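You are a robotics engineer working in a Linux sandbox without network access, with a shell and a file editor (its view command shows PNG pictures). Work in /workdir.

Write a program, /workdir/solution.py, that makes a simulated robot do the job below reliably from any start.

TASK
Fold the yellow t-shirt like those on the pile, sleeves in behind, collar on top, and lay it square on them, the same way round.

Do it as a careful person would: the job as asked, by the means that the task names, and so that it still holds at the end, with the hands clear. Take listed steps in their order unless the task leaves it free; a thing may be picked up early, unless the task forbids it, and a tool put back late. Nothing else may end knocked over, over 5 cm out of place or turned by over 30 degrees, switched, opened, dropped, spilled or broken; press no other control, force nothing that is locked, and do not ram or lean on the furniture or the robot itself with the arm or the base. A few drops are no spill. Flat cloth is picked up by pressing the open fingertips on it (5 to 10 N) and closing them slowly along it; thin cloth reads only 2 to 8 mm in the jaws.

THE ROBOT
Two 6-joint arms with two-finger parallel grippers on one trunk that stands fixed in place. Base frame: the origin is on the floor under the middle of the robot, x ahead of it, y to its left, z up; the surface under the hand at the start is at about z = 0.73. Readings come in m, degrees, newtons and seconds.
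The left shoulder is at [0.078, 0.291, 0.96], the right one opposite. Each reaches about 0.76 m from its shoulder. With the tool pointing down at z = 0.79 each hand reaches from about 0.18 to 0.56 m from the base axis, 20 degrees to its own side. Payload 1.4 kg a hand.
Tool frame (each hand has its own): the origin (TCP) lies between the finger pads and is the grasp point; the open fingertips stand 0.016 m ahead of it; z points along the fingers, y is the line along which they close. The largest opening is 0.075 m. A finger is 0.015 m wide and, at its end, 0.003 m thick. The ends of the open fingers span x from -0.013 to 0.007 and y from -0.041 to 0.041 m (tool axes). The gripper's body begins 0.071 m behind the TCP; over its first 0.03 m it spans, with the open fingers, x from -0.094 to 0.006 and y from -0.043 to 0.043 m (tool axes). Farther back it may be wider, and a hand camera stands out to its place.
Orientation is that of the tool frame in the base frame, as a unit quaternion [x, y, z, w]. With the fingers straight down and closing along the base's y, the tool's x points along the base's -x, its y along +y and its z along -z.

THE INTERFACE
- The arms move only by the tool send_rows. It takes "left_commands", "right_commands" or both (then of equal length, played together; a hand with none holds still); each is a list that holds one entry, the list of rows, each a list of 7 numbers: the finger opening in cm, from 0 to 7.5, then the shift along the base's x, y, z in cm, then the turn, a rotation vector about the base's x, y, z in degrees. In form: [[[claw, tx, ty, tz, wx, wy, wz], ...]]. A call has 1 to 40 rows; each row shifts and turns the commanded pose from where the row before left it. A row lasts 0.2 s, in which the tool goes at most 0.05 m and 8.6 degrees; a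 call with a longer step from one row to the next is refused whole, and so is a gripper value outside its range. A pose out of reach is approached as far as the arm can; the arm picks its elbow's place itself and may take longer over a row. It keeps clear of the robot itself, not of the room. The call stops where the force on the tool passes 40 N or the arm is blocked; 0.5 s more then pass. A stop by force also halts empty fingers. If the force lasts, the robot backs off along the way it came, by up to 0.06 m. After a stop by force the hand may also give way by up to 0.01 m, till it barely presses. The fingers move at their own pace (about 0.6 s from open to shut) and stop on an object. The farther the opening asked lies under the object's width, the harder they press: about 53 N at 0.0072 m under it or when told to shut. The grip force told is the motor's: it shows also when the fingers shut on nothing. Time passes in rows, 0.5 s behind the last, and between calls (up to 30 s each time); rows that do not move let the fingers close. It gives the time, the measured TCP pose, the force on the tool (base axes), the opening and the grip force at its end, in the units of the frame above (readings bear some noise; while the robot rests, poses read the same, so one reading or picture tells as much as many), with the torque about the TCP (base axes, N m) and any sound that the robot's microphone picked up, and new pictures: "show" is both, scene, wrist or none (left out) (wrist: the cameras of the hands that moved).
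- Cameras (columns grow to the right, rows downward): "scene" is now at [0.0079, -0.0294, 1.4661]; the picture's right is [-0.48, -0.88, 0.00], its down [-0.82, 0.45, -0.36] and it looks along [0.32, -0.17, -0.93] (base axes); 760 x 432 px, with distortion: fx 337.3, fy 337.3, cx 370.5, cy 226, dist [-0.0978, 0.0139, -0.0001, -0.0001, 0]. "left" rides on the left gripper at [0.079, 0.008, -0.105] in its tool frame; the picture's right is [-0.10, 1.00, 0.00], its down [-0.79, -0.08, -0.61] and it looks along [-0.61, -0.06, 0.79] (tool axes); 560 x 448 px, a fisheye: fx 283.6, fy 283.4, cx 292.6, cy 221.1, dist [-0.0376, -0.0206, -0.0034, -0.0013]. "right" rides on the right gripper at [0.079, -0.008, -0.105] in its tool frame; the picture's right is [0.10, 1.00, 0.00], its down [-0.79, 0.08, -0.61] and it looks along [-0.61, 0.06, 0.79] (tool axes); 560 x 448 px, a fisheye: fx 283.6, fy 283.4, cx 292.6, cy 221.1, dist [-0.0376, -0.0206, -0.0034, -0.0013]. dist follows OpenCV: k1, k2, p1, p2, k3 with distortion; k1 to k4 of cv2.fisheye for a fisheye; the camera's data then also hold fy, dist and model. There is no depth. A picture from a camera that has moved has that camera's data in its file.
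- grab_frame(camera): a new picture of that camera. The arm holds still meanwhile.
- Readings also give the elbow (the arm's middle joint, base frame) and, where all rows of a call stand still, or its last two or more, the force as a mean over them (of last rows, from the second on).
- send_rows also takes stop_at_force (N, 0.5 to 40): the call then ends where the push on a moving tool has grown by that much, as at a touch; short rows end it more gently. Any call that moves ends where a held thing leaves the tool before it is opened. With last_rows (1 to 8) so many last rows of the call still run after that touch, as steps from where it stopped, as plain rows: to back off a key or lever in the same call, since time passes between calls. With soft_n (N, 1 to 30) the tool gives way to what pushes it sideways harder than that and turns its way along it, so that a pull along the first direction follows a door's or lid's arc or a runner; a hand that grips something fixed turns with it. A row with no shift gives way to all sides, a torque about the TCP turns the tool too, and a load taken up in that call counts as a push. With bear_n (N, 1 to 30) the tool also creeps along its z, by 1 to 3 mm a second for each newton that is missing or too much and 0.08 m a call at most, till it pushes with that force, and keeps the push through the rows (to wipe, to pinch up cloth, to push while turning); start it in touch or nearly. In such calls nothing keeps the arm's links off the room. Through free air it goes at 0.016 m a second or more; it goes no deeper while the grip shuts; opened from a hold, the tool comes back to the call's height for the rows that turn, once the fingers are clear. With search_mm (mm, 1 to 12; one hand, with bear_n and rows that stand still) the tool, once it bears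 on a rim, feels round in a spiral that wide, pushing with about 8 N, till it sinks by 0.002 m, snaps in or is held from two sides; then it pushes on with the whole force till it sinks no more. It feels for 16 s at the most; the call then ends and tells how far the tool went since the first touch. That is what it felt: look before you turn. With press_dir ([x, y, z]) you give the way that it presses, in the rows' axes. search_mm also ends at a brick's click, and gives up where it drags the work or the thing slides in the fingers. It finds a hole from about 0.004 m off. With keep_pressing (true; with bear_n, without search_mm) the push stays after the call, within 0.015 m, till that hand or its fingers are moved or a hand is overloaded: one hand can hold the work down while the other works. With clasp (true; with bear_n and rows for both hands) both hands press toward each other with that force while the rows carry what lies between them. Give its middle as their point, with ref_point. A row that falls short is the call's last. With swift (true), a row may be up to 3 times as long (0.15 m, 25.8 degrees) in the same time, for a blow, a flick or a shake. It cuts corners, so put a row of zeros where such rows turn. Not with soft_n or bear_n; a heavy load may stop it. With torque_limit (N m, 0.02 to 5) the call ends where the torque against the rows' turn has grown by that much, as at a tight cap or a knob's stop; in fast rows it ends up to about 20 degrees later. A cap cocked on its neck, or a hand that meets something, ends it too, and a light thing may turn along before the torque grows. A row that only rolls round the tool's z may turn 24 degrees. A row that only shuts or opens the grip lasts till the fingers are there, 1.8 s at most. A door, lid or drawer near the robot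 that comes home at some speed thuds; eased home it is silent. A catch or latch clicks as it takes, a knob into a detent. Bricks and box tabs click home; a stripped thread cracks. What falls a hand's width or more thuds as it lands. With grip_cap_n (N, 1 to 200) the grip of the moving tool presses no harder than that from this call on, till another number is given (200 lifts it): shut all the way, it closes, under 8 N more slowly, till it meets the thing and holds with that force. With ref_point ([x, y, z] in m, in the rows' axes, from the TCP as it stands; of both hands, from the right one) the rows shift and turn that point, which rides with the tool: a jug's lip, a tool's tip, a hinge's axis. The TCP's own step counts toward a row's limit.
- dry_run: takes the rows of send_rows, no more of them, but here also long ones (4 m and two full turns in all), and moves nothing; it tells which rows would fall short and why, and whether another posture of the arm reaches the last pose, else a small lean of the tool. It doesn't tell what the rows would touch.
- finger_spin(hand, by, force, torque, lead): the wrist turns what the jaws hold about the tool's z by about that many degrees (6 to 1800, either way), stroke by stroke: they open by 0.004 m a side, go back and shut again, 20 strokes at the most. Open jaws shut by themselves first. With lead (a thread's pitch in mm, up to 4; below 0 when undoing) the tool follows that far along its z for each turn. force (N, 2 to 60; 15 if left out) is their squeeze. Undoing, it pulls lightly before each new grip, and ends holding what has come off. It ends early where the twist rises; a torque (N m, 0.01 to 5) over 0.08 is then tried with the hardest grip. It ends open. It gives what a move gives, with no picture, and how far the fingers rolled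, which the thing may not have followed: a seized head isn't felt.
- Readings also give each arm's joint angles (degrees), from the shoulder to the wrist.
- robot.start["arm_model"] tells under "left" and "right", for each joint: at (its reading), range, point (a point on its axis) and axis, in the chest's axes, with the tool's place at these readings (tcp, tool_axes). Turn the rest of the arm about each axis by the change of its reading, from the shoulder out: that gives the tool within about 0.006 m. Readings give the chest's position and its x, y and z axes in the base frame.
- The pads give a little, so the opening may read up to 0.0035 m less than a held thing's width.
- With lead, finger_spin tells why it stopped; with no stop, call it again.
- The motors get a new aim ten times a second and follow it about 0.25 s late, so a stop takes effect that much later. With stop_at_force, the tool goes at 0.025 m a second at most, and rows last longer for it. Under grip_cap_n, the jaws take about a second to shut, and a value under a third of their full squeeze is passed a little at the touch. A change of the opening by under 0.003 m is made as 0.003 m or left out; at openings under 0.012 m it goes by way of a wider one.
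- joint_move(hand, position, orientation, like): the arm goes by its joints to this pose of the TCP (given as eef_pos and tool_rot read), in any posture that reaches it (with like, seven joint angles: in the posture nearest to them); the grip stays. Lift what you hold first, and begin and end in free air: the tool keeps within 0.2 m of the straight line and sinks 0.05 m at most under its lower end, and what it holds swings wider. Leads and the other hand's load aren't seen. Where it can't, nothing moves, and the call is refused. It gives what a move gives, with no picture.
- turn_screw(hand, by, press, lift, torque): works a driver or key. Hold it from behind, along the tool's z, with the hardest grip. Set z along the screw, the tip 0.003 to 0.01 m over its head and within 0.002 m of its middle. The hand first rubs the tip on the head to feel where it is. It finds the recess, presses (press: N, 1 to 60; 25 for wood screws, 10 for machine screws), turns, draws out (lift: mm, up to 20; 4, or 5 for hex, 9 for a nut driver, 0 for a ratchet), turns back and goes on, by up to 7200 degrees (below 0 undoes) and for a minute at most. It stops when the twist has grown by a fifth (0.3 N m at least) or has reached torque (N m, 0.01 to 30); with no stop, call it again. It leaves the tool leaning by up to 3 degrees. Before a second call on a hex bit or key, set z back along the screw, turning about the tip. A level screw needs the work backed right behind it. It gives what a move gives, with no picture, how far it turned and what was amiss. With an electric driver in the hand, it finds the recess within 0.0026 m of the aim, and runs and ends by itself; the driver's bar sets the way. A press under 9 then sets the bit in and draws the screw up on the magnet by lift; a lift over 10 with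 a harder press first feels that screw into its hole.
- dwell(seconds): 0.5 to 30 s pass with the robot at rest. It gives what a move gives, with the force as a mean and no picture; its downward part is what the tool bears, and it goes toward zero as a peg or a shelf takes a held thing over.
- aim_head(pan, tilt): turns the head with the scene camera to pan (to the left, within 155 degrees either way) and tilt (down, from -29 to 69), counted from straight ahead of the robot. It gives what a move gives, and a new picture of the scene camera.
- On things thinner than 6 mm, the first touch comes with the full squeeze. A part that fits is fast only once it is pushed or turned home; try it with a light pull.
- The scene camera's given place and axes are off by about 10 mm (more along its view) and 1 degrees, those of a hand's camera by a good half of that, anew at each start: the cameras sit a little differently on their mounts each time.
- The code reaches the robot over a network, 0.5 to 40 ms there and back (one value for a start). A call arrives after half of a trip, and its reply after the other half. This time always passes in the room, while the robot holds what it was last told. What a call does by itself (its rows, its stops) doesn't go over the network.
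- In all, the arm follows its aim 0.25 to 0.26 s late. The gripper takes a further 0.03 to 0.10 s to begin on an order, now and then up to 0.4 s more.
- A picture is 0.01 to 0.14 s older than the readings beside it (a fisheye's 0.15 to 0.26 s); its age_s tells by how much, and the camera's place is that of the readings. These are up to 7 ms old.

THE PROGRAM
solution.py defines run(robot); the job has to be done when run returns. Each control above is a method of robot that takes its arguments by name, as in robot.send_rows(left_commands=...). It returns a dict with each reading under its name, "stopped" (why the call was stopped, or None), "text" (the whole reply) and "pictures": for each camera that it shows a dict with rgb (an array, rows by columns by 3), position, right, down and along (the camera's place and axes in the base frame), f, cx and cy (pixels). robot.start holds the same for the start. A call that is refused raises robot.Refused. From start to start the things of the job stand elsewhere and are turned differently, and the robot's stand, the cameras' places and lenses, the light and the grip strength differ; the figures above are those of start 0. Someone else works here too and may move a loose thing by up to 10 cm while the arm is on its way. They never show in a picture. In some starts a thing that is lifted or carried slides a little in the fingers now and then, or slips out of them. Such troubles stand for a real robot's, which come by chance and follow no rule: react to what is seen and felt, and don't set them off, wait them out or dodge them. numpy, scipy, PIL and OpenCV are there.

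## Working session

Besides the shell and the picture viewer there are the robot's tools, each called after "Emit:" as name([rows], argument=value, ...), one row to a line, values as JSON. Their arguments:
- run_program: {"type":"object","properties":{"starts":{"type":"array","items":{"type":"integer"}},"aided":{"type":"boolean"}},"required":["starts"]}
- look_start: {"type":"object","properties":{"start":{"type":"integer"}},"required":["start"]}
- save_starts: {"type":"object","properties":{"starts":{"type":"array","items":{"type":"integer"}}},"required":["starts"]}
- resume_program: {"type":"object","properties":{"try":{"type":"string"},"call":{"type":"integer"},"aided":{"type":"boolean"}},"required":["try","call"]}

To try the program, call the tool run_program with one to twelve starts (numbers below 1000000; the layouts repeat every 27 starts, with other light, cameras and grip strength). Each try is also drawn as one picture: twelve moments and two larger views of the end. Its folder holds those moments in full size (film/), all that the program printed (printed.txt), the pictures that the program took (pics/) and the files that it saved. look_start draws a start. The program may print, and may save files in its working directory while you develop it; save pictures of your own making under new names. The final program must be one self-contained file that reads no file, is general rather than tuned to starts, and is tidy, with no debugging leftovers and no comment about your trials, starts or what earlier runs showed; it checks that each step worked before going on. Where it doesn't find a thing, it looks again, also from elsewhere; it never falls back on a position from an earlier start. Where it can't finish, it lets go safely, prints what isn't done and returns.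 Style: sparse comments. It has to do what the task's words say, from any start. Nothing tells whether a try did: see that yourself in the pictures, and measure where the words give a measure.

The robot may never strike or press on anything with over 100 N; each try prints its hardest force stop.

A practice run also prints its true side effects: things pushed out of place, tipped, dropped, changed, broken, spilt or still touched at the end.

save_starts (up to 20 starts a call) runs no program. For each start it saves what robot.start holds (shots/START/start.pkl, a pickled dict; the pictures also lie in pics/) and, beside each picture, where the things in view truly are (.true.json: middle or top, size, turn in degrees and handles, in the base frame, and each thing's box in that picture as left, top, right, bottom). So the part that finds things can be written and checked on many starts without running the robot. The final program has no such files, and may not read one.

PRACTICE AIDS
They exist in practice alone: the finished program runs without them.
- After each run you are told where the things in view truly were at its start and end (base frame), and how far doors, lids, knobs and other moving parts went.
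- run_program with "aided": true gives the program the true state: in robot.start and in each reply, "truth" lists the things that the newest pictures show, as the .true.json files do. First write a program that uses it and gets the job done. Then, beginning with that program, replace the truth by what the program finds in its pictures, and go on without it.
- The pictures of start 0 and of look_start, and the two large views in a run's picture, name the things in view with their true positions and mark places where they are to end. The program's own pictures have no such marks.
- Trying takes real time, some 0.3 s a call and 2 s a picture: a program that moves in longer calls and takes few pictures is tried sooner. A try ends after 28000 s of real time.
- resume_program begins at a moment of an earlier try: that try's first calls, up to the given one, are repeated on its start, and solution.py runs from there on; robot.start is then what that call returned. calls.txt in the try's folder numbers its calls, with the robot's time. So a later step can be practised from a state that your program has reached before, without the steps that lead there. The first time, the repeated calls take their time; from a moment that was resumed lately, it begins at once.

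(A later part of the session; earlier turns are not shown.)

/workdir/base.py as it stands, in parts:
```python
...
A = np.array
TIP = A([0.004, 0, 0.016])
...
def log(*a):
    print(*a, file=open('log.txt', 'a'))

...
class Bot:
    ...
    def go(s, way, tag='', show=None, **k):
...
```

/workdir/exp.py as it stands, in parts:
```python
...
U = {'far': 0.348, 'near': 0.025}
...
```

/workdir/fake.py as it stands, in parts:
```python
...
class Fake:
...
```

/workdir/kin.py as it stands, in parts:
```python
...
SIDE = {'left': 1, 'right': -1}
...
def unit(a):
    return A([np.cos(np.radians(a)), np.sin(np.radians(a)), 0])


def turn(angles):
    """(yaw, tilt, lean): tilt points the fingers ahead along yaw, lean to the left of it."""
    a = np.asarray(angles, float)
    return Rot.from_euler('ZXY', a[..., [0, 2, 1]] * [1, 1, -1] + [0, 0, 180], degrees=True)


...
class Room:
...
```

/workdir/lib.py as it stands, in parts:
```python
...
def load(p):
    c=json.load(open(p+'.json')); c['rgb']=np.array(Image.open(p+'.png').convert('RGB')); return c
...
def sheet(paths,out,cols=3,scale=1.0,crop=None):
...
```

View /workdir/v/a.png

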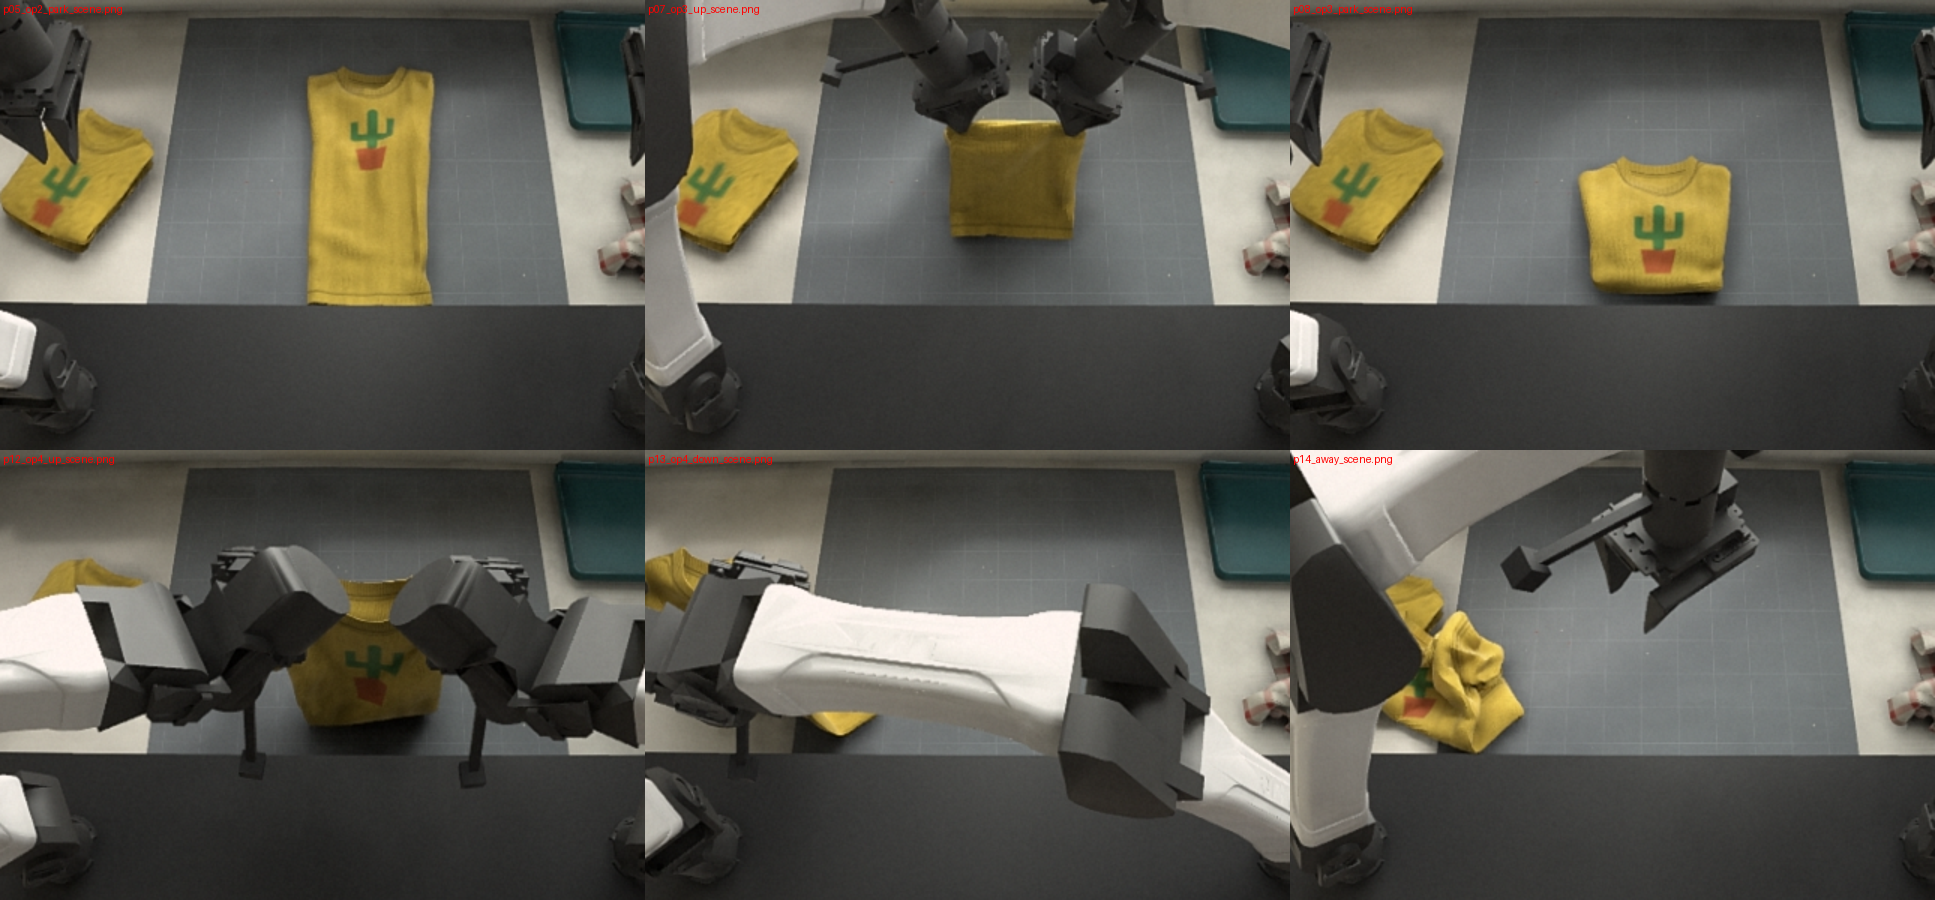

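View /workdir/v/b.png

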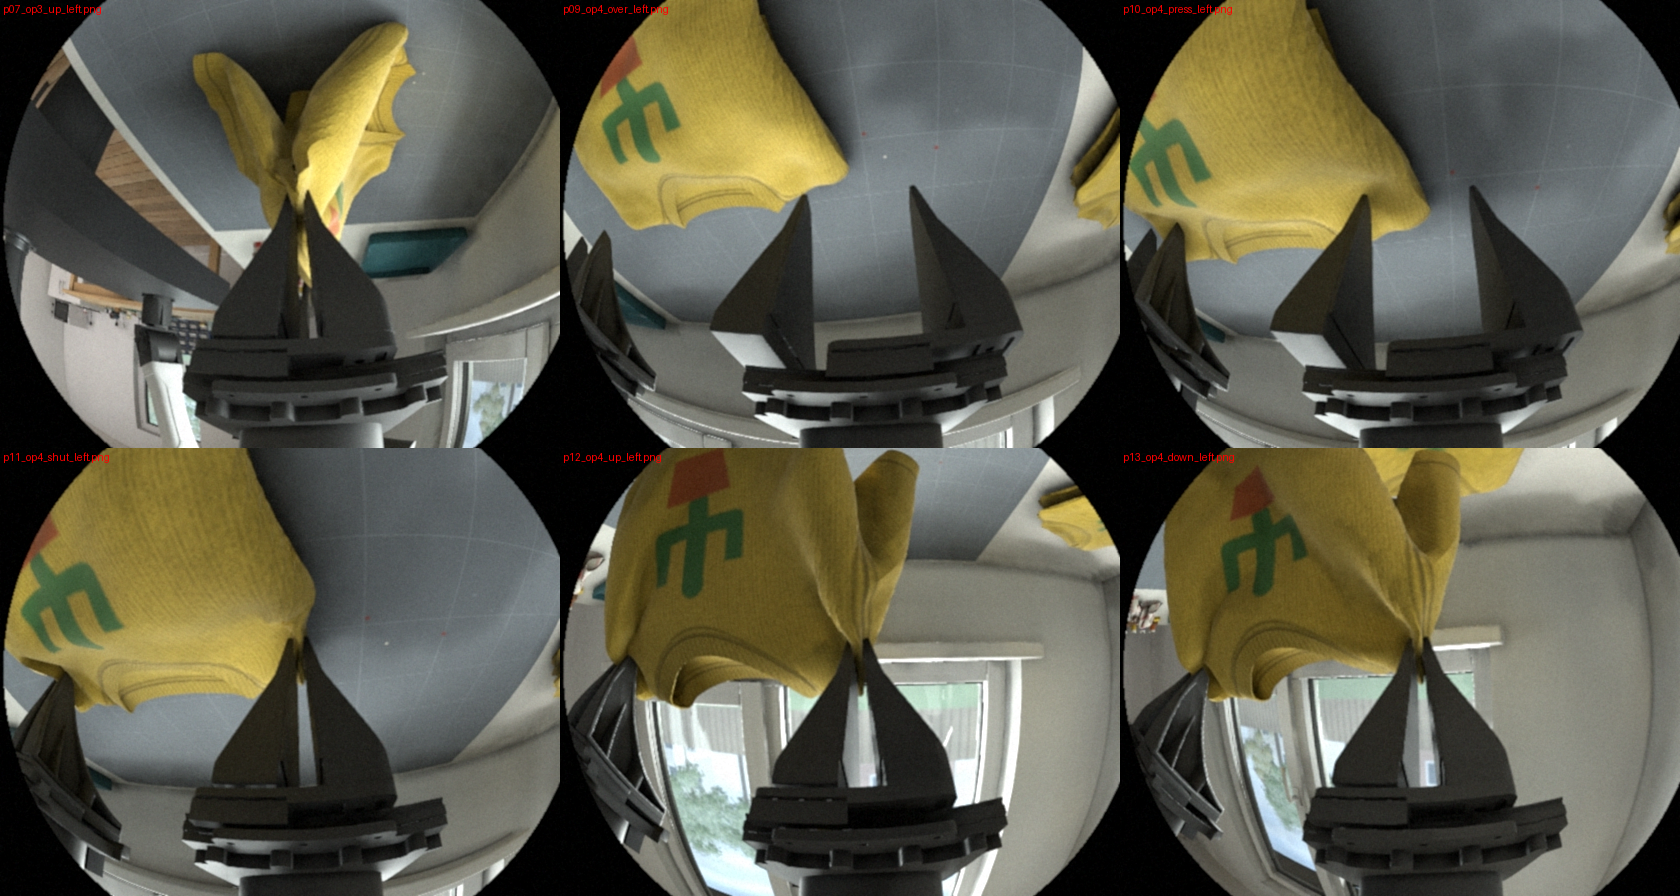

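```bash
cd /workdir && cat dry.py fitcol.py scan.py reach.py && head -c 1500 runs/018_start10/calls.txt && grep -h -B1 "other arm" runs/018_start*/log.txt | cut -c1-200 | head -60
```

```text
import pickle
def run(robot):
    b = Bot(robot); rng = np.random.default_rng(int(robot.start['pictures']['scene']['f'] * 100))
    room = Room(2, 2, (A([3, 3, 0.73]), 0)); out = []; t0 = time.time()
    b.go([{h: (A([0.3, 0.3 * SIDE[h], 0.9]), turn((0, 0, 0))) for h in SIDE}])
    def row(c0, c1):
        p0, p1 = (p - R.apply(TIP) for p, R in (c0, c1))
        return [7.5, *map(float, (p1 - p0) * 100), *map(float, (c1[1] * c0[1].inv()).as_rotvec(degrees=True))]
    while len(out) < 500 and time.time() - t0 < 400:
        kind = rng.choice(3, p=[0.5, 0.3, 0.2]); U = rng.uniform
        if kind == 0:
            far = rng.choice(list(SIDE)); near = 'left' if far == 'right' else 'right'
            p = A([U(0.22, 0.32), U(-0.2, 0.2), 0.735 + max(0, U(-0.08, 0.16))]); a = U(-15, 40) * SIDE[far]
            tips = {near: p, far: p + unit(a) * U(0.24, 0.33)}
            ang = {near: A([a + U(-60, 60), U(-25, 25), U(-25, 25)]), far: A([a + U(-50, 50), U(10, 55), U(-25, 25)])}
        elif kind == 1:
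            p = A([U(0.28, 0.62), U(-0.1, 0.45), 0.735 + max(0, U(-0.15, 0.45))]); a = U(-30, 30); w = U(0.055, 0.09)
            tips = {h: p + unit(a + 90) * w * SIDE[h] for h in SIDE}
            ang = {h: A([np.degrees(np.arctan2(tips[h][1] - 0.3 * SIDE[h], tips[h][0] - 0.06)) + U(-45, 45), U(10, 90), U(-30, 30)]) for h in SIDE}
        else:
            near = rng.choice(list(SIDE)); far = 'left' if near == 'right' else 'right'
            tips = {near: A([U(0.18, 0.28), U(-0.2, 0.2), 0.735 + max(0, U(-0.1, 0.2))]), far: A([0.3, 0.4 * SIDE[far], 0.9])}
            ang = {near: A([U(-110, 110), U(-25, 35), U(-25, 25)]), far: A([0, 0, 0.0])}
        tips = {h: tips[h] for h in SIDE}
        s = room.strain(tips, A([[ang[h] for h in SIDE]]))[0]
        if s[[0, 1, 2, 3, 10, 11, 12, 13, 4, 14]].max() > 0.002: continue
        if kind < 2 and (not -0.06 < s[-1] < 0.03 or s[[8, 18]].max() > -0.01): continue
        if kind == 2 and not -0.03 < s[[8, 18]].max() < 0.03: continue
        first = rng.choice(list(SIDE)) if kind < 2 else far; rows = {}
        for h in SIDE:
            R = turn(ang[h]); pre = (tips[h] + A([0.06 * (kind == 2 and h == near), 0.12 * SIDE[h] * (kind < 2), 0.0]), R); end = (tips[h], R)
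            rows[h + '_commands'] = [[row(b.cmd[h], pre), row(pre, end if h == first else pre), row(end if h == first else pre, end)]]
        try: r = robot.dry_run(**rows); text = r['text']
        except robot.Refused as e: text = 'refused ' + str(e)
        out.append((int(kind), str(first), tips, ang, text))
    pickle.dump(out, open('dry.pkl', 'wb'))
import pickle,glob,re,numpy as np
exec(open('base.py').read()); exec(open('kin.py').read())
from scipy.optimize import least_squares
D=[d for f in glob.glob('runs/011_*/dry.pkl') for d in pickle.load(open(f,'rb'))]
def frames(hand,tip,ang):
    M=turn(ang).as_matrix(); pl,ax,_=chain(hand,tip,M); return tip,M,pl,ax
def gather(S): return {h:frames(h,A([s[0][h] for s in S]),A([s[1][h] for s in S])) for h in SIDE}
free=[(d[2],d[3]) for d in D if d[0]<2 and d[4].startswith('every')]
edge=[]
for k,first,tips,ang,t in D:
    m=re.match(r'(\w+) hand would fall short: row 3 \(row 3: the arm would meet the other arm; short by ([\d.]+) m and ([\d.]+)',t)
    if m and k<2 and float(m[3])<1 and '\n' not in t: edge.append(({**tips,m[1]:tips[m[1]]+[0,SIDE[m[1]]*float(m[2]),0]},ang,k,float(m[2])))
print(len(free),len(edge),sum(e[2] for e in edge))
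F,E=gather(free),gather(edge)
def balls(f,p):
    tip,M,pl,ax=f; el,fo,wr=pl[:,2],pl[:,3],pl[:,4]; d=(fo-el)/0.2521; n=np.cross(d,ax[:,2])
    B=BALLS[:,:3].copy(); arm=[wr,wr+p[0]*ax[:,4],fo]+[fo-d*s+n*(p[1]+p[2]*s/0.25) for s in (0.04,0.08,0.12,0.16,0.2)]+[el]
    R=np.r_[[p[3]]*4,p[4],p[5],p[6],p[7],0.02,p[8],p[9],p[10],p[11]+(p[12]-p[11])*np.linspace(0,1,5),p[13]]
    return np.hstack([tip[:,None]+(B-TIP)@M.transpose(0,2,1),np.stack(arm,1)]),R
def gap(G,p,arg=False):
    (a,R),(b,_)=balls(G['left'],p),balls(G['right'],p); g=np.linalg.norm(a[:,:,None]-b[:,None],axis=3)-R[:,None]-R
    g=g.reshape(len(g),-1)
    return (g.min(1),[tuple(sorted(divmod(int(i),len(R)))) for i in g.argmin(1)]) if arg else g.min(1)
p0=A([0.06,0,0,0.033,0.033,0.024,0.012,0.033,0.038,0.04,0.04,0.036,0.036,0.04])
def res(p): return np.r_[np.minimum(gap(F,p),0)*1.5,gap(E,p)-0.002,(p-p0)*0.1]
print('before',np.percentile(gap(E,p0),[0,10,50,90,100]).round(3))
p=least_squares(res,p0,loss='soft_l1',f_scale=0.005).x; print(p.round(3))
g,ar=gap(E,p,True); print('edge',np.percentile(g,[0,10,50,90,97,100]).round(3),'free',np.percentile(gap(F,p),[0,1,5,10]).round(3))
import collections; print(collections.Counter(ar).most_common(12))
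# body
free=[(d[2],d[3]) for d in D if d[0]==2 and d[4].startswith('every')]; hit=[(d[2],d[3],d[4]) for d in D if d[0]==2 and 'body' in d[4]]
room=Room(2,2,(A([3,3,0.73]),0))
sf=A([room.strain(t,A([[a[h] for h in SIDE]]))[0][[8,18]].max() for t,a in free]); sh=A([room.strain(t,A([[a[h] for h in SIDE]]))[0][[8,18]].max() for t,a,_ in hit])
print('body free',np.percentile(sf,[50,90,100]).round(3),'hit',np.percentile(sh,[0,3,10,50]).round(3))
for i in np.argsort(sh)[:8]:
    t,a,x=hit[i]; h=x.split()[0]; print(h,t[h].round(3),a[h].round(),sh[i].round(3),re.search(r'short by.*?degrees',x)[0])
import reach,sys
exec(open('base.py').read()); exec(open('kin.py').read())
def other(h): return 'left' if h == 'right' else 'right'
for n in (10,19,8,3,16,7,20,5,9,24,15):
    L=reach.layout(n); room=Room(L['wall'],L['left'],(A([*L['C'],TABLE]),L['ap'])); H=A([*L['H'],TABLE]); a=L['a']; msg='%2d H %.2f %.2f'%(n,*H[:2])
    for s in (1,-1):
        x=(H+unit(a+90)*s*0.092)[0]; un=np.clip(0.236-x,0.025,0.06); uf=np.clip(room.wall-0.085-x,0.32,0.348)
        for dy in (0,90,180):
            best=[]
            for far in SIDE:
                near=other(far); c=[]
                for v,z,st in ((0.092,0,(1.5,1,30)),(-0.04,0.145,(1.5,.5,.5))):
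                    tips={far:H+unit(a)*uf+unit(a+90)*s*v+UP*z,near:H+unit(a)*un+unit(a+90)*s*v+UP*z}
                    w={far:(a,32,0),near:(a-dy*SIDE[near],{0:-5,90:20,180:5}[dy],0)}
                    g,bad,cost=room.postures(tips,w,st); c.append((cost,bad,g))
                best.append((c[0][0]+c[1][0],far,max(c[0][1],c[1][1]),c[0][2][near][0]-a,c[0][2][far][0]-a))
            b=min(best); msg+=' | %4d %s %2d %4d %3d'%(b[0],b[1][0],b[2]*1000,b[3],b[4])
    print(msg)
import json,glob,pickle,numpy as np
A=np.array
def unit(a): return A([np.cos(np.radians(a)),np.sin(np.radians(a))])
def layout(n):
    T=[t for f in glob.glob(f'/workdir/shots/{n}/pics/*.true.json') for t in json.load(open(f))['things']]
    t=max((t for t in T if t['name'].startswith('folded')),key=lambda t:t['centre'][2])
    tw=[t for t in T if t['name']=='checked towel'][0]['centre']; s=[t for t in T if t['name']=='yellow t-shirt'][0]
    o=A(s['own_corners'])[:,:2]; H=(o[0]+o[1])/2; d=A(s['neck'])[:2]-H
    return dict(C=A(t['centre'][:2]),ap=t['yaw']+90,wall=0.64+tw[0]-0.256,left=tw[1]+1.14,H=H,a=np.degrees(np.arctan2(d[1],d[0])))
if __name__=='__main__':
    S=A([0.06,-0.3]); rows=[]
    for n in range(27):
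        L=layout(n); C,ap=L['C'],L['ap']; f=lambda u,v: np.linalg.norm(C+unit(ap)*u+unit(ap+90)*v-S)
        rows.append((f(0.075,-0.075),n,C,ap,L['wall'],f(0,-0.075),f(-0.08,-0.075),L['H'],L['a']))
    for r in sorted(rows,key=lambda r:r[0]): print('%2d C %.2f %.2f ap %3d wall %.2f | FR %.3f MR %.3f NR %.3f | H %.2f %.2f a %d'%(r[1],*r[2],r[3],r[4],r[0],r[5],r[6],*r[7],r[8]))
    st=pickle.load(open('shots/0/start.pkl','rb')); print(st['arm_model']['right'])
1 1.1 s aim_head
2 2.7 s send_rows
3 19.7 s send_rows
4 21.6 s send_rows
5 24.8 s send_rows
6 27.6 s send_rows
7 29.3 s send_rows
8 30.1 s send_rows
9 32.1 s send_rows
10 34.5 s send_rows
11 38.1 s send_rows
12 41.2 s send_rows
13 42.8 s send_rows
14 43.5 s send_rows
15 45.0 s send_rows
16 46.8 s send_rows
17 48.2 s send_rows
18 49.8 s send_rows
19 51.1 s send_rows
20 54.2 s send_rows
21 59.0 s send_rows
22 60.9 s send_rows
23 64.1 s send_rows
24 65.3 s send_rows
25 66.7 s send_rows
26 77.0 s send_rows
27 77.9 s send_rows
28 80.6 s send_rows
29 82.4 s send_rows
30 83.7 s send_rows
31 85.6 s send_rows
32 88.4 s send_rows
33 90.5 s send_rows
op1 over   r85 t19.7 | l 0.234 0.090 0.810 (4 -11 0) e[-2 23 60] Fz 0 g 40.3/0 | r 0.510 0.042 0.814 (8 35 0) e[-45 -27  64] Fz 0 g 40.3/0
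    ! right hand out of reach, approached as far as the arm can: row 13 (row 13: the arm would meet the other arm; short by 0.004 m and 0.0 degrees)
op1 shut   r96 t21.6 | l 0.238 0.069 0.736 (4 -15 0) e[ 4 -3 16] Fz 7 g 40.3/0 | r 0.560 0.078 0.749 (8 39 2) e[29 28 69] Fz 7 g 40.3/0
    ! right hand out of reach, approached as far as the arm can: row 4 (row 4: the arm would meet the other arm; short by 0.009 m and 0.0 degrees)
--
op1 down   r174 t27.6 | l 0.239 0.071 0.758 (-1 -4 0) e[ -2 -26  16] Fz -2 g 2.4/54 | r 0.564 0.057 0.754 (0 42 0) e[ -1 -41  12] Fz 1 g 3.5/15
    ! stopped in row 12 (left hand): the arm was blocked (arm near the other arm); the commanded pose is now the measured one
op1 free   r189 t29.3 | l 0.236 0.080 0.781 (0 -4 0) e[ -6   1 -31] Fz -1 g 30.1/0 | r 0.547 0.060 0.773 (0 40 0) e[  0  -5 -30] Fz -0 g 29.7/0
    ! left hand out of reach, approached as far as the arm can: row 5 (row 5: the arm would meet the other arm; short by 0.012 m and 0.0 degrees)
op1 park   r194 t30.1 | l 0.238 0.081 0.785 (0 -4 0) e[ -42 -219 -175] Fz -1 g 30.1/0 | r 0.531 0.045 0.807 (0 41 0) e[ 251  345 -153] Fz 0 g 29.7/0
    ! left hand out of reach, approached as far as the arm can: row 1 (row 1: the arm would meet the other arm; short by 0.026 m and 0.0 degrees)
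--
op2 over   r199 t32.1 | l 0.240 0.076 0.791 (0 -4 0) e[ -2 160  41] Fz -1 g 30.1/0 | r 0.523 0.034 0.800 (0 39 0) e[-32 130  50] Fz -1 g 32.9/0
    ! left hand out of reach, approached as far as the arm can: row 1 (row 1: the arm would meet the other arm; short by 0.01 m and 1.0 degrees)
    ! right hand out of reach, approached as far as the arm can: row 1 (row 1: the arm would meet the other arm; short by 0.026 m and 1.0 degrees)
op2 shut   r209 t34.5 | l 0.242 -0.083 0.735 (7 -13 0) e[  5 -11  25] Fz 4 g 40.3/0 | r 0.566 -0.075 0.751 (5 43 3) e[39 33 59] Fz 6 g 39.9/1
    ! right hand out of reach, approached as far as the arm can: row 6 (row 6: the arm would meet the other arm; short by 0.005 m and 0.0 degrees)
--
op2 free   r283 t42.8 | l 0.238 -0.083 0.753 (0 -13 -1) e[ -7   8 -43] Fz -2 g 30.1/0 | r 0.536 -0.123 0.754 (0 35 0) e[ -6 -18 -38] Fz -1 g 29.7/0
    ! left hand out of reach, approached as far as the arm can: row 5 (row 5: the arm would meet the other arm; short by 0.004 m and 0.0 degrees)
op2 park   r290 t43.5 | l 0.240 -0.085 0.757 (0 -13 -1) e[ -40 -385 -203] Fz -2 g 30.1/0 | r 0.512 -0.149 0.773 (-1 33 0) e[ 232  151 -187] Fz -2 g 29.7/0
    ! left hand out of reach, approached as far as the arm can: row 1 (row 1: the arm would meet the other arm; short by 0.031 m and 0.0 degrees)
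--
op3 over   r302 t45.0 | l 0.252 -0.072 0.768 (-8 -11 -5) e[-166 -106   18] Fz -1 g 30.1/0 | r 0.498 -0.150 0.777 (3 32 0) e[ 118 -111   27] Fz -1 g 29.7/0
    ! left hand out of reach, approached as far as the arm can: row 2 (row 2: the arm would meet the other arm; short by 0.013 m and 6.0 degrees)
    ! right hand out of reach, approached as far as the arm can: row 2 (row 2: the arm would meet the other arm; short by 0.007 m and 3.0 degrees)
op3 shut   r305 t46.8 | l 0.257 -0.070 0.767 (-11 -10 -7) e[-147 -115   59] Fz -2 g 39.9/0 | r 0.498 -0.149 0.777 (3 32 0) e[139 -95  71] Fz -1 g 39.5/0
    ! left hand out of reach, approached as far as the arm can: row 1 (row 1: the arm would meet the other arm; short by 0.007 m and 4.0 degrees)
    ! right hand out of reach, approached as far as the arm can: row 1 (row 1: the arm would meet the other arm; short by 0.011 m and 4.0 degrees)
op3 up     r311 t48.2 | l 0.262 -0.067 0.767 (-14 -8 -8) e[-161  -99 -113] Fz -0 g 0.0/41 | r 0.496 -0.147 0.778 (5 32 0) e[ 111 -106 -102] Fz -0 g 0.0/41
    ! left hand out of reach, approached as far as the arm can: row 1 (row 1: the arm would meet the other arm; short by 0.008 m and 4.0 degrees)
    ! right hand out of reach, approached as far as the arm can: row 1 (row 1: the arm would meet the other arm; short by 0.006 m and 2.0 degrees)
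op3 down   r314 t49.8 | l 0.261 -0.066 0.767 (-14 -8 -8) e[ -24 -170   17] Fz 0 g 0.0/42 | r 0.495 -0.147 0.778 (5 32 0) e[ 248 -178   28] Fz 0 g 0.0/41
    ! left hand out of reach, approached as far as the arm can: row 1 (row 1: the arm would meet the other arm; short by 0.008 m and 4.0 degrees)
    ! right hand out of reach, approached as far as the arm can: row 1 (row 1: the arm would meet the other arm; short by 0.007 m and 2.0 degrees)
    ! stopped in row 1 (left hand): the arm was blocked (arm near the other arm); the commanded pose is now the measured one
op3 free   r316 t51.1 | l 0.255 -0.062 0.767 (-14 -9 -7) e[ -4  -1 -54] Fz -1 g 30.1/0 | r 0.488 -0.144 0.795 (5 32 0) e[ 13   0 -34] Fz -1 g 29.7/0
    ! left hand out of reach, approached as far as the arm can: row 4 (row 4: the arm would meet the other arm; short by 0.015 m and 0.0 degrees)
--
op4 shut   r367 t64.1 | l 0.608 -0.007 0.767 (1 67 2) e[33  0 61] Fz 2 g 0.0/42 | r 0.537 -0.130 0.748 (-23 35 1) e[14 -5 29] Fz 2 g 3.2/15
    ! stopped in row 10 (left hand): the arm was blocked (arm near the other arm); the commanded pose is now the measured one
--
op4 up     r389 t66.7 | l 0.606 -0.007 0.763 (0 65 2) e[  86  -29 -185] Fz 1 g 0.0/41 | r 0.537 -0.128 0.749 (-21 33 4) e[  72  -44 -199] Fz 0 g 3.2/15
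    ! left hand out of reach, approached as far as the arm can: row 1 (row 1: the arm would meet the other arm; short by 0.002 m and 4.0 degrees)
--
op4 down   r554 t89.6 | l 0.320 0.391 0.944 (-18 54 0) e[-132  -50  151] Fz -1 g 4.0/11 | r 0.274 0.237 0.952 (-6 54 21) e[-115  -68  159] Fz 0 g 3.6/15
    ! right hand out of reach, approached as far as the arm can: row 14 (row 14: the arm would meet the other arm; short by 0.008 m and 3.0 degrees)
--
back       r589 t93.5 | l 0.315 0.419 1.037 (-19 54 -1) e[-15 119  57] Fz -3 g 49.7/0 | r 0.244 0.214 1.030 (-3 53 22) e[-56 364  70] Fz -3 g 50.4/0
    ! right hand out of reach, approached as far as the arm can: row 2 (row 2: the arm would meet the other arm; short by 0.004 m and 0.0 degrees)
--
op2 park   r297 t49.7 | l 0.287 0.019 0.801 (-3 -3 -1) e[   7 -281 -159] Fz -1 g 30.4/0 | r 0.574 -0.019 0.803 (-2 37 0) e[ 294  281 -157] Fz 0 g 29.6/0
    ! left hand out of reach, approached as far as the arm can: row 1 (row 1: the arm would meet the other arm; short by 0.011 m and 0.0 degrees)
--
op3 over   r301 t50.9 | l 0.288 0.020 0.801 (-3 -4 -1) e[-173   74   51] Fz 0 g 30.4/0 | r 0.572 -0.020 0.801 (-2 37 0) e[137 124  51] Fz -0 g 29.6/0
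    ! left hand out of reach, approached as far as the arm can: row 1 (row 1: the arm would meet the other arm; short by 0.007 m and 4.0 degrees)
    ! right hand out of reach, approached as far as the arm can: row 1 (row 1: the arm would meet the other arm; short by 0.01 m and 3.0 degrees)
    ! stopped in row 1 (left hand): the arm was blocked (arm near the other arm); the commanded pose is now the measured one
op3 shut   r303 t52.1 | l 0.288 0.020 0.801 (-3 -4 -1) e[-156   58  105] Fz 1 g 40.5/0 | r 0.572 -0.020 0.801 (-2 37 0) e[157 133  91] Fz -0 g 39.6/0
    ! left hand out of reach, approached as far as the arm can: row 1 (row 1: the arm would meet the other arm; short by 0.008 m and 4.0 degrees)
```

```bash
cd /workdir && time python3 fitcol.py; python3 - <<'E'
import pickle,glob,collections,re
D=[d for f in glob.glob('/workdir/runs/011_*/dry.pkl') for d in pickle.load(open(f,'rb'))]
print(len(D)); c=collections.Counter((d[0],re.sub(r'[\d.]+ (m|degrees)','#',d[4].split('\n')[0])[:110].replace('left','H').replace('right','H')) for d in D)
for k,v in c.most_common(16): print(v,k)
E
python3 -c "
import lib
lib.sheet(['runs/018_start14/p14_away_scene.png','runs/018_start14/p07_op3_up_scene.png'],'v/a.png',2,3,(220,0,520,200))"; ls runs/018_start14/film
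```

```text
1279 156 9
before [-0.013 -0.001  0.009  0.017  0.025]
[ 0.067 -0.026  0.137  0.028  0.031  0.023  0.011  0.033  0.039  0.038
  0.046  0.031  0.072  0.058]
edge [-0.01  -0.004  0.003  0.011  0.017  0.02 ] free [-0.013 -0.002  0.003  0.009]
[((10, 11), 56), ((9, 10), 32), ((5, 10), 16), ((11, 15), 9), ((10, 12), 8), ((10, 17), 8), ((1, 9), 5), ((11, 11), 5), ((6, 10), 4), ((11, 13), 3), ((10, 10), 2), ((0, 10), 1)]
body free [-0.006  0.019  0.029] hit [-0.029 -0.025 -0.014  0.017]
left [ 0.183 -0.156  0.821] [ 31. -24.  -7.] -0.029 short by 0.005 m and 0.0 degrees
right [ 0.225 -0.116  0.813] [108.   3.  -3.] -0.028 short by 0.005 m and 0.0 degrees
left [0.183 0.192 0.826] [47. -1.  1.] -0.027 short by 0.017 m and 0.0 degrees
right [ 0.19  -0.18   0.846] [94.  7. 14.] -0.027 short by 0.014 m and 0.0 degrees
left [ 0.19  -0.045  0.836] [-41.  10.  17.] -0.027 short by 0.018 m and 0.0 degrees
right [ 0.195 -0.128  0.832] [99. 27.  4.] -0.023 short by 0.013 m and 0.0 degrees
right [0.181 0.15  0.825] [-38.  -2.  13.] -0.023 short by 0.021 m and 0.0 degrees
left [0.187 0.161 0.832] [ 79. -18.  20.] -0.022 short by 0.016 m and 0.0 degrees
2000
801 (0, 'every row is in reach')
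478 (1, 'every row is in reach')
394 (2, 'every row is in reach')
78 (0, 'H hand would fall short: row 3 (row 3: the arm would meet the other arm; short by # and #; another posture ')
77 (2, "H hand would fall short: row 3 (row 3: the arm would meet the robot's body; short by # and #; no clear post")
73 (2, "H hand would fall short: row 3 (row 3: the arm would meet the robot's body; short by # and #; no clear pos")
67 (0, 'H hand would fall short: row 3 (row 3: the arm would meet the other arm; short by # and #; another posture')
5 (2, 'H hand would fall short: row 1, 2 (row 1: joint 4 at its end (1 is at the shoulder); short by # and #; anot')
5 (1, 'H hand would fall short: row 3 (row 3: the arm would meet the other arm; short by # and #; another posture ')
4 (1, 'H hand would fall short: row 3 (row 3: the arm would meet the other arm; short by # and #; another posture')
3 (0, "H hand would fall short: row 1, 2, 3 (row 1: the arm would meet the robot's body; short by # and #; another")
2 (1, "H hand would fall short: row 1, 2 (row 1: the arm would meet the robot's body; short by # and #; another po")
2 (2, 'H hand would fall short: row 1, 2 (row 1: joint 4 at its end (1 is at the shoulder); short by # and #; ano')
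1 (0, "H hand would fall short: row 1, 2, 3 (row 1: the arm would meet the robot's body; short by # and #; anothe")
1 (1, 'H hand would fall short: row 1, 2 (row 1: joint 4 at its end (1 is at the shoulder); short by # and #; ano')
1 (2, "H hand would fall short: row 1, 2, 3 (row 1: the arm would meet the robot's body; short by # and #; no clea")
00_0s.png
01_3s.png
02_21s.png
03_35s.png
04_42s.png
05_53s.png
06_61s.png
07_69s.png
08_73s.png
09_84s.png
10_90s.png
11_97s.png
real	0m21.117s
user	0m17.893s
sys	0m3.744s
```

View /workdir/v/a.png

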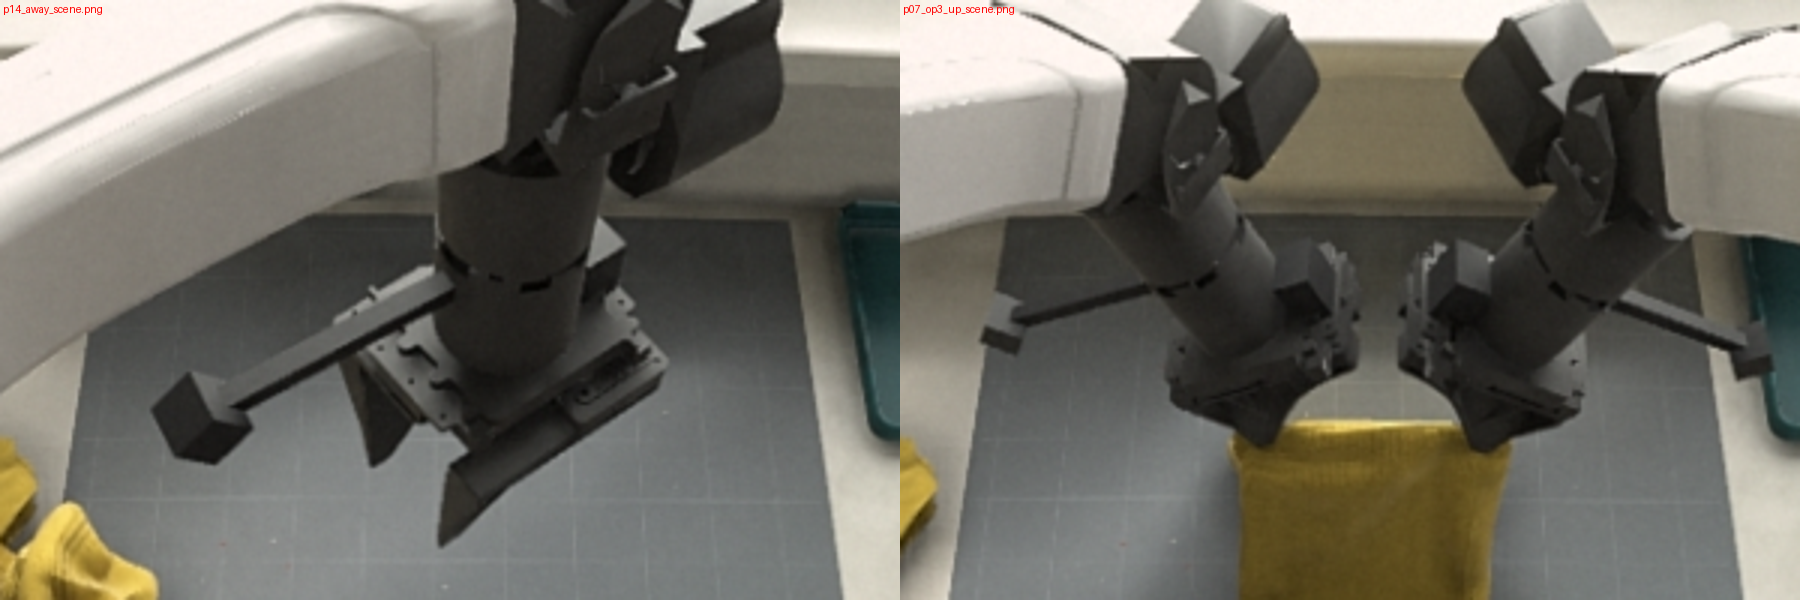

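```bash
cd /workdir && cp exp.py exp_018.py && cat > dry.py <<'E'
import pickle
def run(robot):
    b = Bot(robot); rng = np.random.default_rng(int(robot.start['pictures']['scene']['f'] * 100))
    room = Room(2, 2, (A([3, 3, 0.73]), 0)); out = []; t0 = time.time()
    b.go([{h: (A([0.3, 0.3 * SIDE[h], 0.9]), turn((0, 0, 0))) for h in SIDE}])
    def row(c0, c1, claw):
        p0, p1 = (p - R.apply(TIP) for p, R in (c0, c1))
        return [claw, *map(float, (p1 - p0) * 100), *map(float, (c1[1] * c0[1].inv()).as_rotvec(degrees=True))]
    def strain(tips, ang): return room.strain(tips, A([[ang[h] for h in SIDE]]))[0]
    while len(out) < 700 and time.time() - t0 < 500:
        kind = rng.choice(4, p=[0.45, 0.1, 0.33, 0.12]); U = rng.uniform; claw = float(rng.choice([0.4, 4.0]))
        if kind == 0:
            far = rng.choice(list(SIDE)); near = 'left' if far == 'right' else 'right'
            p = A([U(0.22, 0.32), U(-0.12, 0.22) * SIDE[near], 0.735 + max(0, U(-0.08, 0.16))]); a = U(-15, 20) * SIDE[far]
            tips = {near: p, far: p + unit(a) * 0.36}
            ang = {near: A([a + U(-35, 35), U(-22, 15), U(-15, 15)]), far: A([a + U(-35, 35), U(12, 48), U(-15, 15)])}
            first = far; d = -unit(a + U(-30, 30))
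        elif kind == 1:
            p = A([U(0.23, 0.5), U(-0.15, 0.2), 0.735 + max(0, U(-0.1, 0.2))]); a = U(-30, 30)
            tips = {h: p + unit(a + 90) * 0.1 * SIDE[h] for h in SIDE}
            ang = {h: A([a - U(60, 105) * SIDE[h], U(12, 45), U(-15, 15)]) for h in SIDE}
            first = rng.choice(list(SIDE)); d = -unit(a + 90) * SIDE[first]
        elif kind == 2:
            p = A([U(0.26, 0.6), U(-0.05, 0.47), 0.735 + max(0, U(-0.06, 0.27))]); a = U(-32, 32)
            tips = {'right': p - unit(a + 90) * 0.07, 'left': p + unit(a + 90) * 0.16}
            ang = {'left': A([a + U(-35, 25), U(0, 60), U(-30, 12)]), 'right': A([a + U(-15, 50), U(0, 60), U(-8, 50)])}
            first = 'left'; d = -unit(a + 90)
        else:
            first = rng.choice(list(SIDE)); far = 'left' if first == 'right' else 'right'
            tips = {first: A([0.3, U(-0.12, 0.4) * SIDE[first], 0.735 + max(0, U(-0.08, 0.16))]), far: A([0.3, 0.4 * SIDE[far], 0.9])}
            ang = {first: A([U(-100, 40) * SIDE[first], U(-22, 35), U(-15, 15)]), far: A([0, 0, 0.0])}; d = -unit(0)
        tips = {h: tips[h] for h in SIDE}; watch = [20] if kind < 3 else [8, 18]
        s = strain(tips, ang)
        if s[watch].max() > -0.012: continue
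        for i in range(20):
            if s[watch].max() > -0.028: break
            tips[first] = tips[first] + d * 0.01; s = strain(tips, ang)
        else: continue
        e = strain({**tips, first: tips[first] + d * 0.06}, ang); s = np.maximum(s, e)
        if s[[0, 1, 2, 3, 10, 11, 12, 13, 4, 14]].max() > 0.002 or kind < 3 and s[[8, 18]].max() > 0: continue
        rows = {}
        for h in SIDE:
            R = turn(ang[h]); end = (tips[h], R); pre = (tips[h] + A([0.02, 0.1 * SIDE[h] * (kind < 3), 0.0]), R)
            rows[h + '_commands'] = [[row(b.cmd[h], pre, claw), row(pre, end, claw)] + [[claw, *map(float, d * 0.4 * (h == first)), 0, 0, 0]] * 22]
        try: text = robot.dry_run(**rows)['text']
        except robot.Refused as e: text = 'refused ' + str(e)
        out.append((int(kind), str(first), tips, ang, d, claw, text))
    pickle.dump(out, open('dry.pkl', 'wb')); log(len(out), time.time() - t0)
E
cat base.py kin.py dry.py > solution.py && python3 - <<'E'
import fake,solution,os,time,pickle,collections
os.chdir('/tmp'); f=fake.Fake(3); f.dry_run=lambda **k:{'text':'x'}
t=time.time(); solution.run(f); print(time.time()-t, collections.Counter(d[0] for d in pickle.load(open('dry.pkl','rb'))))
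E
```

```text
67.41097116470337 Counter({2: 251, 3: 187, 1: 165, 0: 97})
```

```bash
cd /workdir && sed -i 's/p=\[0.45, 0.1, 0.33, 0.12\]/p=[0.7, 0.03, 0.22, 0.05]/; s/p + unit(a) \* 0.36}/p + unit(a) * 0.4}/; s/U(0.22, 0.32), U(-0.12, 0.22)/U(0.235, 0.3), U(-0.12, 0.22)/; s/or kind < 3 and s\[\[8, 18\]\].max() > 0:/or kind < 3 and s[[8, 18]].max() > 0.012:/' dry.py && cat base.py kin.py dry.py > solution.py && python3 - <<'E'
import fake,solution,os,time,pickle,collections
os.chdir('/tmp'); f=fake.Fake(3); f.dry_run=lambda **k:{'text':'x'}
t=time.time(); solution.run(f); print(time.time()-t, collections.Counter(d[0] for d in pickle.load(open('dry.pkl','rb'))))
E
```

```text
101.74565529823303 Counter({2: 274, 0: 211, 3: 122, 1: 93})
```

Emit:
run_program(starts=[1,2,3,4,5], aided=true)

```text
start 1: the program ran to its end; ended at 106 s after 588 calls; force stops 0; side effects: none; picture: runs/019_start1/film.png
truly, at the start (base frame, m): yellow t-shirt middle [0.476, -0.083, 0.732], its own corners (two of the hem, then the upper outer ends) [[0.302, 0.103, 0.732], [0.247, -0.194, 0.732], [0.533, -0.328, 0.733], [0.617, 0.125, 0.733]], the middle of its top edge [0.653, -0.116, 0.732], 100% lying open; checked towel middle [0.357, -0.491, 0.752], its own corners [[0.325, -0.385, 0.731], [0.284, -0.454, 0.731], [0.421, -0.608, 0.731], [0.436, -0.435, 0.737]], 22% lying open; folded yellow t-shirt middle [0.499, 0.364, 0.76], turned -117.0 degrees; folded yellow t-shirt middle [0.49, 0.371, 0.74], turned -119.0 degrees
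truly, at the end (base frame, m): yellow t-shirt middle [0.476, -0.083, 0.732], its own corners (two of the hem, then the upper outer ends) [[0.302, 0.103, 0.732], [0.247, -0.194, 0.732], [0.533, -0.328, 0.733], [0.617, 0.125, 0.733]], the middle of its top edge [0.653, -0.116, 0.732], 100% lying open; folded yellow t-shirt middle [0.499, 0.364, 0.76], turned -117.0 degrees; checked towel middle [0.357, -0.491, 0.752], its own corners [[0.325, -0.385, 0.731], [0.284, -0.454, 0.731], [0.421, -0.608, 0.731], [0.436, -0.435, 0.737]], 22% lying open; folded yellow t-shirt middle [0.49, 0.371, 0.74], turned -119.0 degrees; teal tray middle [0.622, -0.51, 0.742], turned -90.0 degrees

start 2: the program ran to its end; ended at 106 s after 601 calls; force stops 0; side effects: none; picture: runs/019_start2/film.png
truly, at the start (base frame, m): yellow t-shirt middle [0.426, 0.018, 0.732], its own corners (two of the hem, then the upper outer ends) [[0.195, 0.125, 0.732], [0.255, -0.17, 0.732], [0.57, -0.188, 0.733], [0.479, 0.263, 0.733]], the middle of its top edge [0.602, 0.053, 0.732], 100% lying open; checked towel middle [0.306, -0.391, 0.752], its own corners [[0.275, -0.285, 0.731], [0.234, -0.354, 0.731], [0.371, -0.509, 0.731], [0.386, -0.335, 0.737]], 22% lying open; folded yellow t-shirt middle [0.348, 0.448, 0.76], turned -83.0 degrees; folded yellow t-shirt middle [0.342, 0.455, 0.74], turned -86.0 degrees
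truly, at the end (base frame, m): yellow t-shirt middle [0.426, 0.018, 0.732], its own corners (two of the hem, then the upper outer ends) [[0.195, 0.125, 0.732], [0.255, -0.17, 0.732], [0.57, -0.188, 0.733], [0.479, 0.263, 0.733]], the middle of its top edge [0.602, 0.053, 0.732], 100% lying open; checked towel middle [0.306, -0.391, 0.752], its own corners [[0.275, -0.285, 0.731], [0.234, -0.354, 0.731], [0.371, -0.509, 0.731], [0.386, -0.335, 0.737]], 22% lying open; folded yellow t-shirt middle [0.348, 0.448, 0.76], turned -83.0 degrees; folded yellow t-shirt middle [0.342, 0.455, 0.74], turned -86.0 degrees; teal tray middle [0.572, -0.41, 0.742], turned -90.0 degrees; four-pot paint set middle [0.332, -0.65, 0.75], turned -90.0 degrees

start 3: the program ran to its end; ended at 109 s after 594 calls; force stops 0; side effects: none; picture: runs/019_start3/film.png
truly, at the start (base frame, m): yellow t-shirt middle [0.403, -0.061, 0.732], its own corners (two of the hem, then the upper outer ends) [[0.194, 0.084, 0.732], [0.202, -0.217, 0.732], [0.51, -0.288, 0.733], [0.497, 0.172, 0.733]], the middle of its top edge [0.583, -0.056, 0.732], 100% lying open; folded yellow t-shirt middle [0.376, 0.347, 0.76], turned -85.0 degrees; checked towel middle [0.256, -0.441, 0.752], its own corners [[0.225, -0.335, 0.731], [0.184, -0.404, 0.731], [0.321, -0.559, 0.731], [0.336, -0.385, 0.737]], 22% lying open; folded yellow t-shirt middle [0.37, 0.352, 0.74], turned -88.0 degrees; teal tray middle [0.522, -0.46, 0.742], turned -90.0 degrees
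truly, at the end (base frame, m): yellow t-shirt middle [0.403, -0.061, 0.732], its own corners (two of the hem, then the upper outer ends) [[0.194, 0.084, 0.732], [0.202, -0.217, 0.732], [0.51, -0.288, 0.733], [0.497, 0.172, 0.733]], the middle of its top edge [0.583, -0.056, 0.732], 100% lying open; folded yellow t-shirt middle [0.376, 0.347, 0.76], turned -85.0 degrees; folded yellow t-shirt middle [0.37, 0.352, 0.74], turned -88.0 degrees; checked towel middle [0.256, -0.441, 0.752], its own corners [[0.225, -0.335, 0.731], [0.184, -0.404, 0.731], [0.321, -0.559, 0.731], [0.336, -0.385, 0.737]], 22% lying open; teal tray middle [0.522, -0.46, 0.742], turned -90.0 degrees; four-pot paint set middle [0.282, -0.7, 0.75], turned -90.0 degrees

start 4: the program ran to its end; ended at 104 s after 595 calls; force stops 0; side effects: none; picture: runs/019_start4/film.png
truly, at the start (base frame, m): yellow t-shirt middle [0.401, -0.084, 0.732], its own corners (two of the hem, then the upper outer ends) [[0.202, 0.074, 0.732], [0.19, -0.227, 0.732], [0.493, -0.318, 0.733], [0.51, 0.142, 0.733]], the middle of its top edge [0.581, -0.091, 0.732], 100% lying open; folded yellow t-shirt middle [0.351, 0.29, 0.76], turned -82.0 degrees; folded yellow t-shirt middle [0.344, 0.297, 0.74], turned -85.0 degrees; checked towel middle [0.256, -0.541, 0.752], its own corners [[0.225, -0.435, 0.731], [0.184, -0.504, 0.731], [0.321, -0.659, 0.731], [0.336, -0.485, 0.737]], 22% lying open; teal tray middle [0.522, -0.56, 0.742], turned -90.0 degrees
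truly, at the end (base frame, m): yellow t-shirt middle [0.401, -0.084, 0.732], its own corners (two of the hem, then the upper outer ends) [[0.202, 0.074, 0.732], [0.19, -0.227, 0.732], [0.493, -0.318, 0.733], [0.51, 0.142, 0.733]], the middle of its top edge [0.581, -0.091, 0.732], 100% lying open; folded yellow t-shirt middle [0.351, 0.29, 0.76], turned -82.0 degrees; folded yellow t-shirt middle [0.344, 0.297, 0.74], turned -85.0 degrees; checked towel middle [0.256, -0.541, 0.752], its own corners [[0.225, -0.435, 0.731], [0.184, -0.504, 0.731], [0.321, -0.659, 0.731], [0.336, -0.485, 0.737]], 22% lying open; teal tray middle [0.522, -0.56, 0.742], turned -90.0 degrees

start 5: the program ran to its end; ended at 108 s after 581 calls; force stops 0; side effects: none; picture: runs/019_start5/film.png
truly, at the start (base frame, m): yellow t-shirt middle [0.382, -0.122, 0.732], its own corners (two of the hem, then the upper outer ends) [[0.17, 0.019, 0.732], [0.184, -0.282, 0.732], [0.493, -0.347, 0.733], [0.472, 0.113, 0.733]], the middle of its top edge [0.562, -0.113, 0.732], 100% lying open; folded yellow t-shirt middle [0.356, 0.284, 0.76], turned -103.0 degrees; folded yellow t-shirt middle [0.349, 0.29, 0.74], turned -106.0 degrees; checked towel middle [0.307, -0.541, 0.752], its own corners [[0.275, -0.435, 0.731], [0.234, -0.504, 0.731], [0.371, -0.658, 0.731], [0.386, -0.485, 0.737]], 22% lying open
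truly, at the end (base frame, m): yellow t-shirt middle [0.382, -0.122, 0.732], its own corners (two of the hem, then the upper outer ends) [[0.17, 0.019, 0.732], [0.184, -0.282, 0.732], [0.493, -0.347, 0.733], [0.472, 0.113, 0.733]], the middle of its top edge [0.562, -0.113, 0.732], 100% lying open; folded yellow t-shirt middle [0.356, 0.284, 0.76], turned -103.0 degrees; folded yellow t-shirt middle [0.349, 0.29, 0.74], turned -106.0 degrees; checked towel middle [0.307, -0.541, 0.752], its own corners [[0.275, -0.435, 0.731], [0.234, -0.504, 0.731], [0.371, -0.658, 0.731], [0.386, -0.485, 0.737]], 22% lying open; teal tray middle [0.572, -0.56, 0.742], turned -90.0 degrees
```

```bash
cd /workdir && cat > fit2.py <<'E'
import pickle,glob,re,collections,numpy as np
exec(open('base.py').read()); exec(open('kin.py').read())
from scipy.optimize import least_squares
D=[d for f in glob.glob('runs/019_*/dry.pkl') for d in pickle.load(open(f,'rb'))]
free=[];edge=[];body=[];bfree=[];c=collections.Counter()
for k,first,tips,ang,d,claw,t in D:
    if t.startswith('every'): (free if k<3 else bfree).append(({**tips,first:tips[first]+d*0.088},ang,k,claw,first)); c[k,'free']+=1; continue
    ms=[(int(m[1]),m[2],float(m[3])) for m in re.finditer(r'\(row (\d+): (.*?); short by ([\d.]+) m',t)]
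    if not ms: c[k,t[:30]]+=1; continue
    r,why,sh=min(ms); c[k,why[-14:],r>2]+=1
    if r<=2: continue
    e=({**tips,first:tips[first]+d*(0.004*(r-2)-sh)},ang,k,claw,first)
    if 'other arm' in why and k<3: edge.append(e)
    if 'body' in why and k==3: body.append(e)
print(c)
O=[d for f in glob.glob('runs/011_*/dry.pkl') for d in pickle.load(open(f,'rb'))]
free+=[(d[2],d[3],d[0],7.5,d[1]) for d in O if d[0]<2 and d[4].startswith('every')][::2]
pickle.dump((free,edge,body,bfree),open('v/col.pkl','wb'))
room=Room(2,2,(A([3,3,0.73]),0))
for k in range(3):
    g=A([0.018-room.strain(e[0],A([[e[1][h] for h in SIDE]]))[0][-1] for e in edge if e[2]==k]); print(k,len(g),np.percentile(g,[0,10,50,90,97,100]).round(3))
g=A([room.strain(e[0],A([[e[1][h] for h in SIDE]]))[0][[8,18]].max() for e in body]); print('body',len(g),np.percentile(g,[0,10,50,90,97,100]).round(3))
print([d[-1] for d in D if 'other arm' in d[-1]][3])
E
python3 fit2.py
```

```text
Counter({(2, 'free'): 808, (0, ' the other arm', True): 456, (0, 'free'): 428, (3, "e robot's body", True): 401, (2, ' the other arm', True): 291, (1, 'free'): 282, (3, 'free'): 106, (3, "e robot's body", False): 77, (1, ' the other arm', True): 56, (1, ' the shoulder)', False): 22, (2, ' the shoulder)', False): 11, (2, "e robot's body", False): 9, (2, "e robot's body", True): 3, (2, 'm is stretched', True): 2, (1, "e robot's body", False): 1, (2, ' the shoulder)', True): 1})
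0 456 [-0.043 -0.011 -0.     0.007  0.009  0.012]
1 56 [-0.045 -0.037 -0.029 -0.018 -0.015 -0.014]
2 291 [-0.045 -0.035 -0.021 -0.009 -0.005  0.009]
body 401 [-0.028 -0.012  0.01   0.024  0.027  0.041]
left hand would fall short: row 17, 18, 19, 20, 21, 22, 23, 24 (row 17: the arm would meet the other arm; short by 0.007 m and 0.0 degrees; another posture of the arm reaches the last pose)
```

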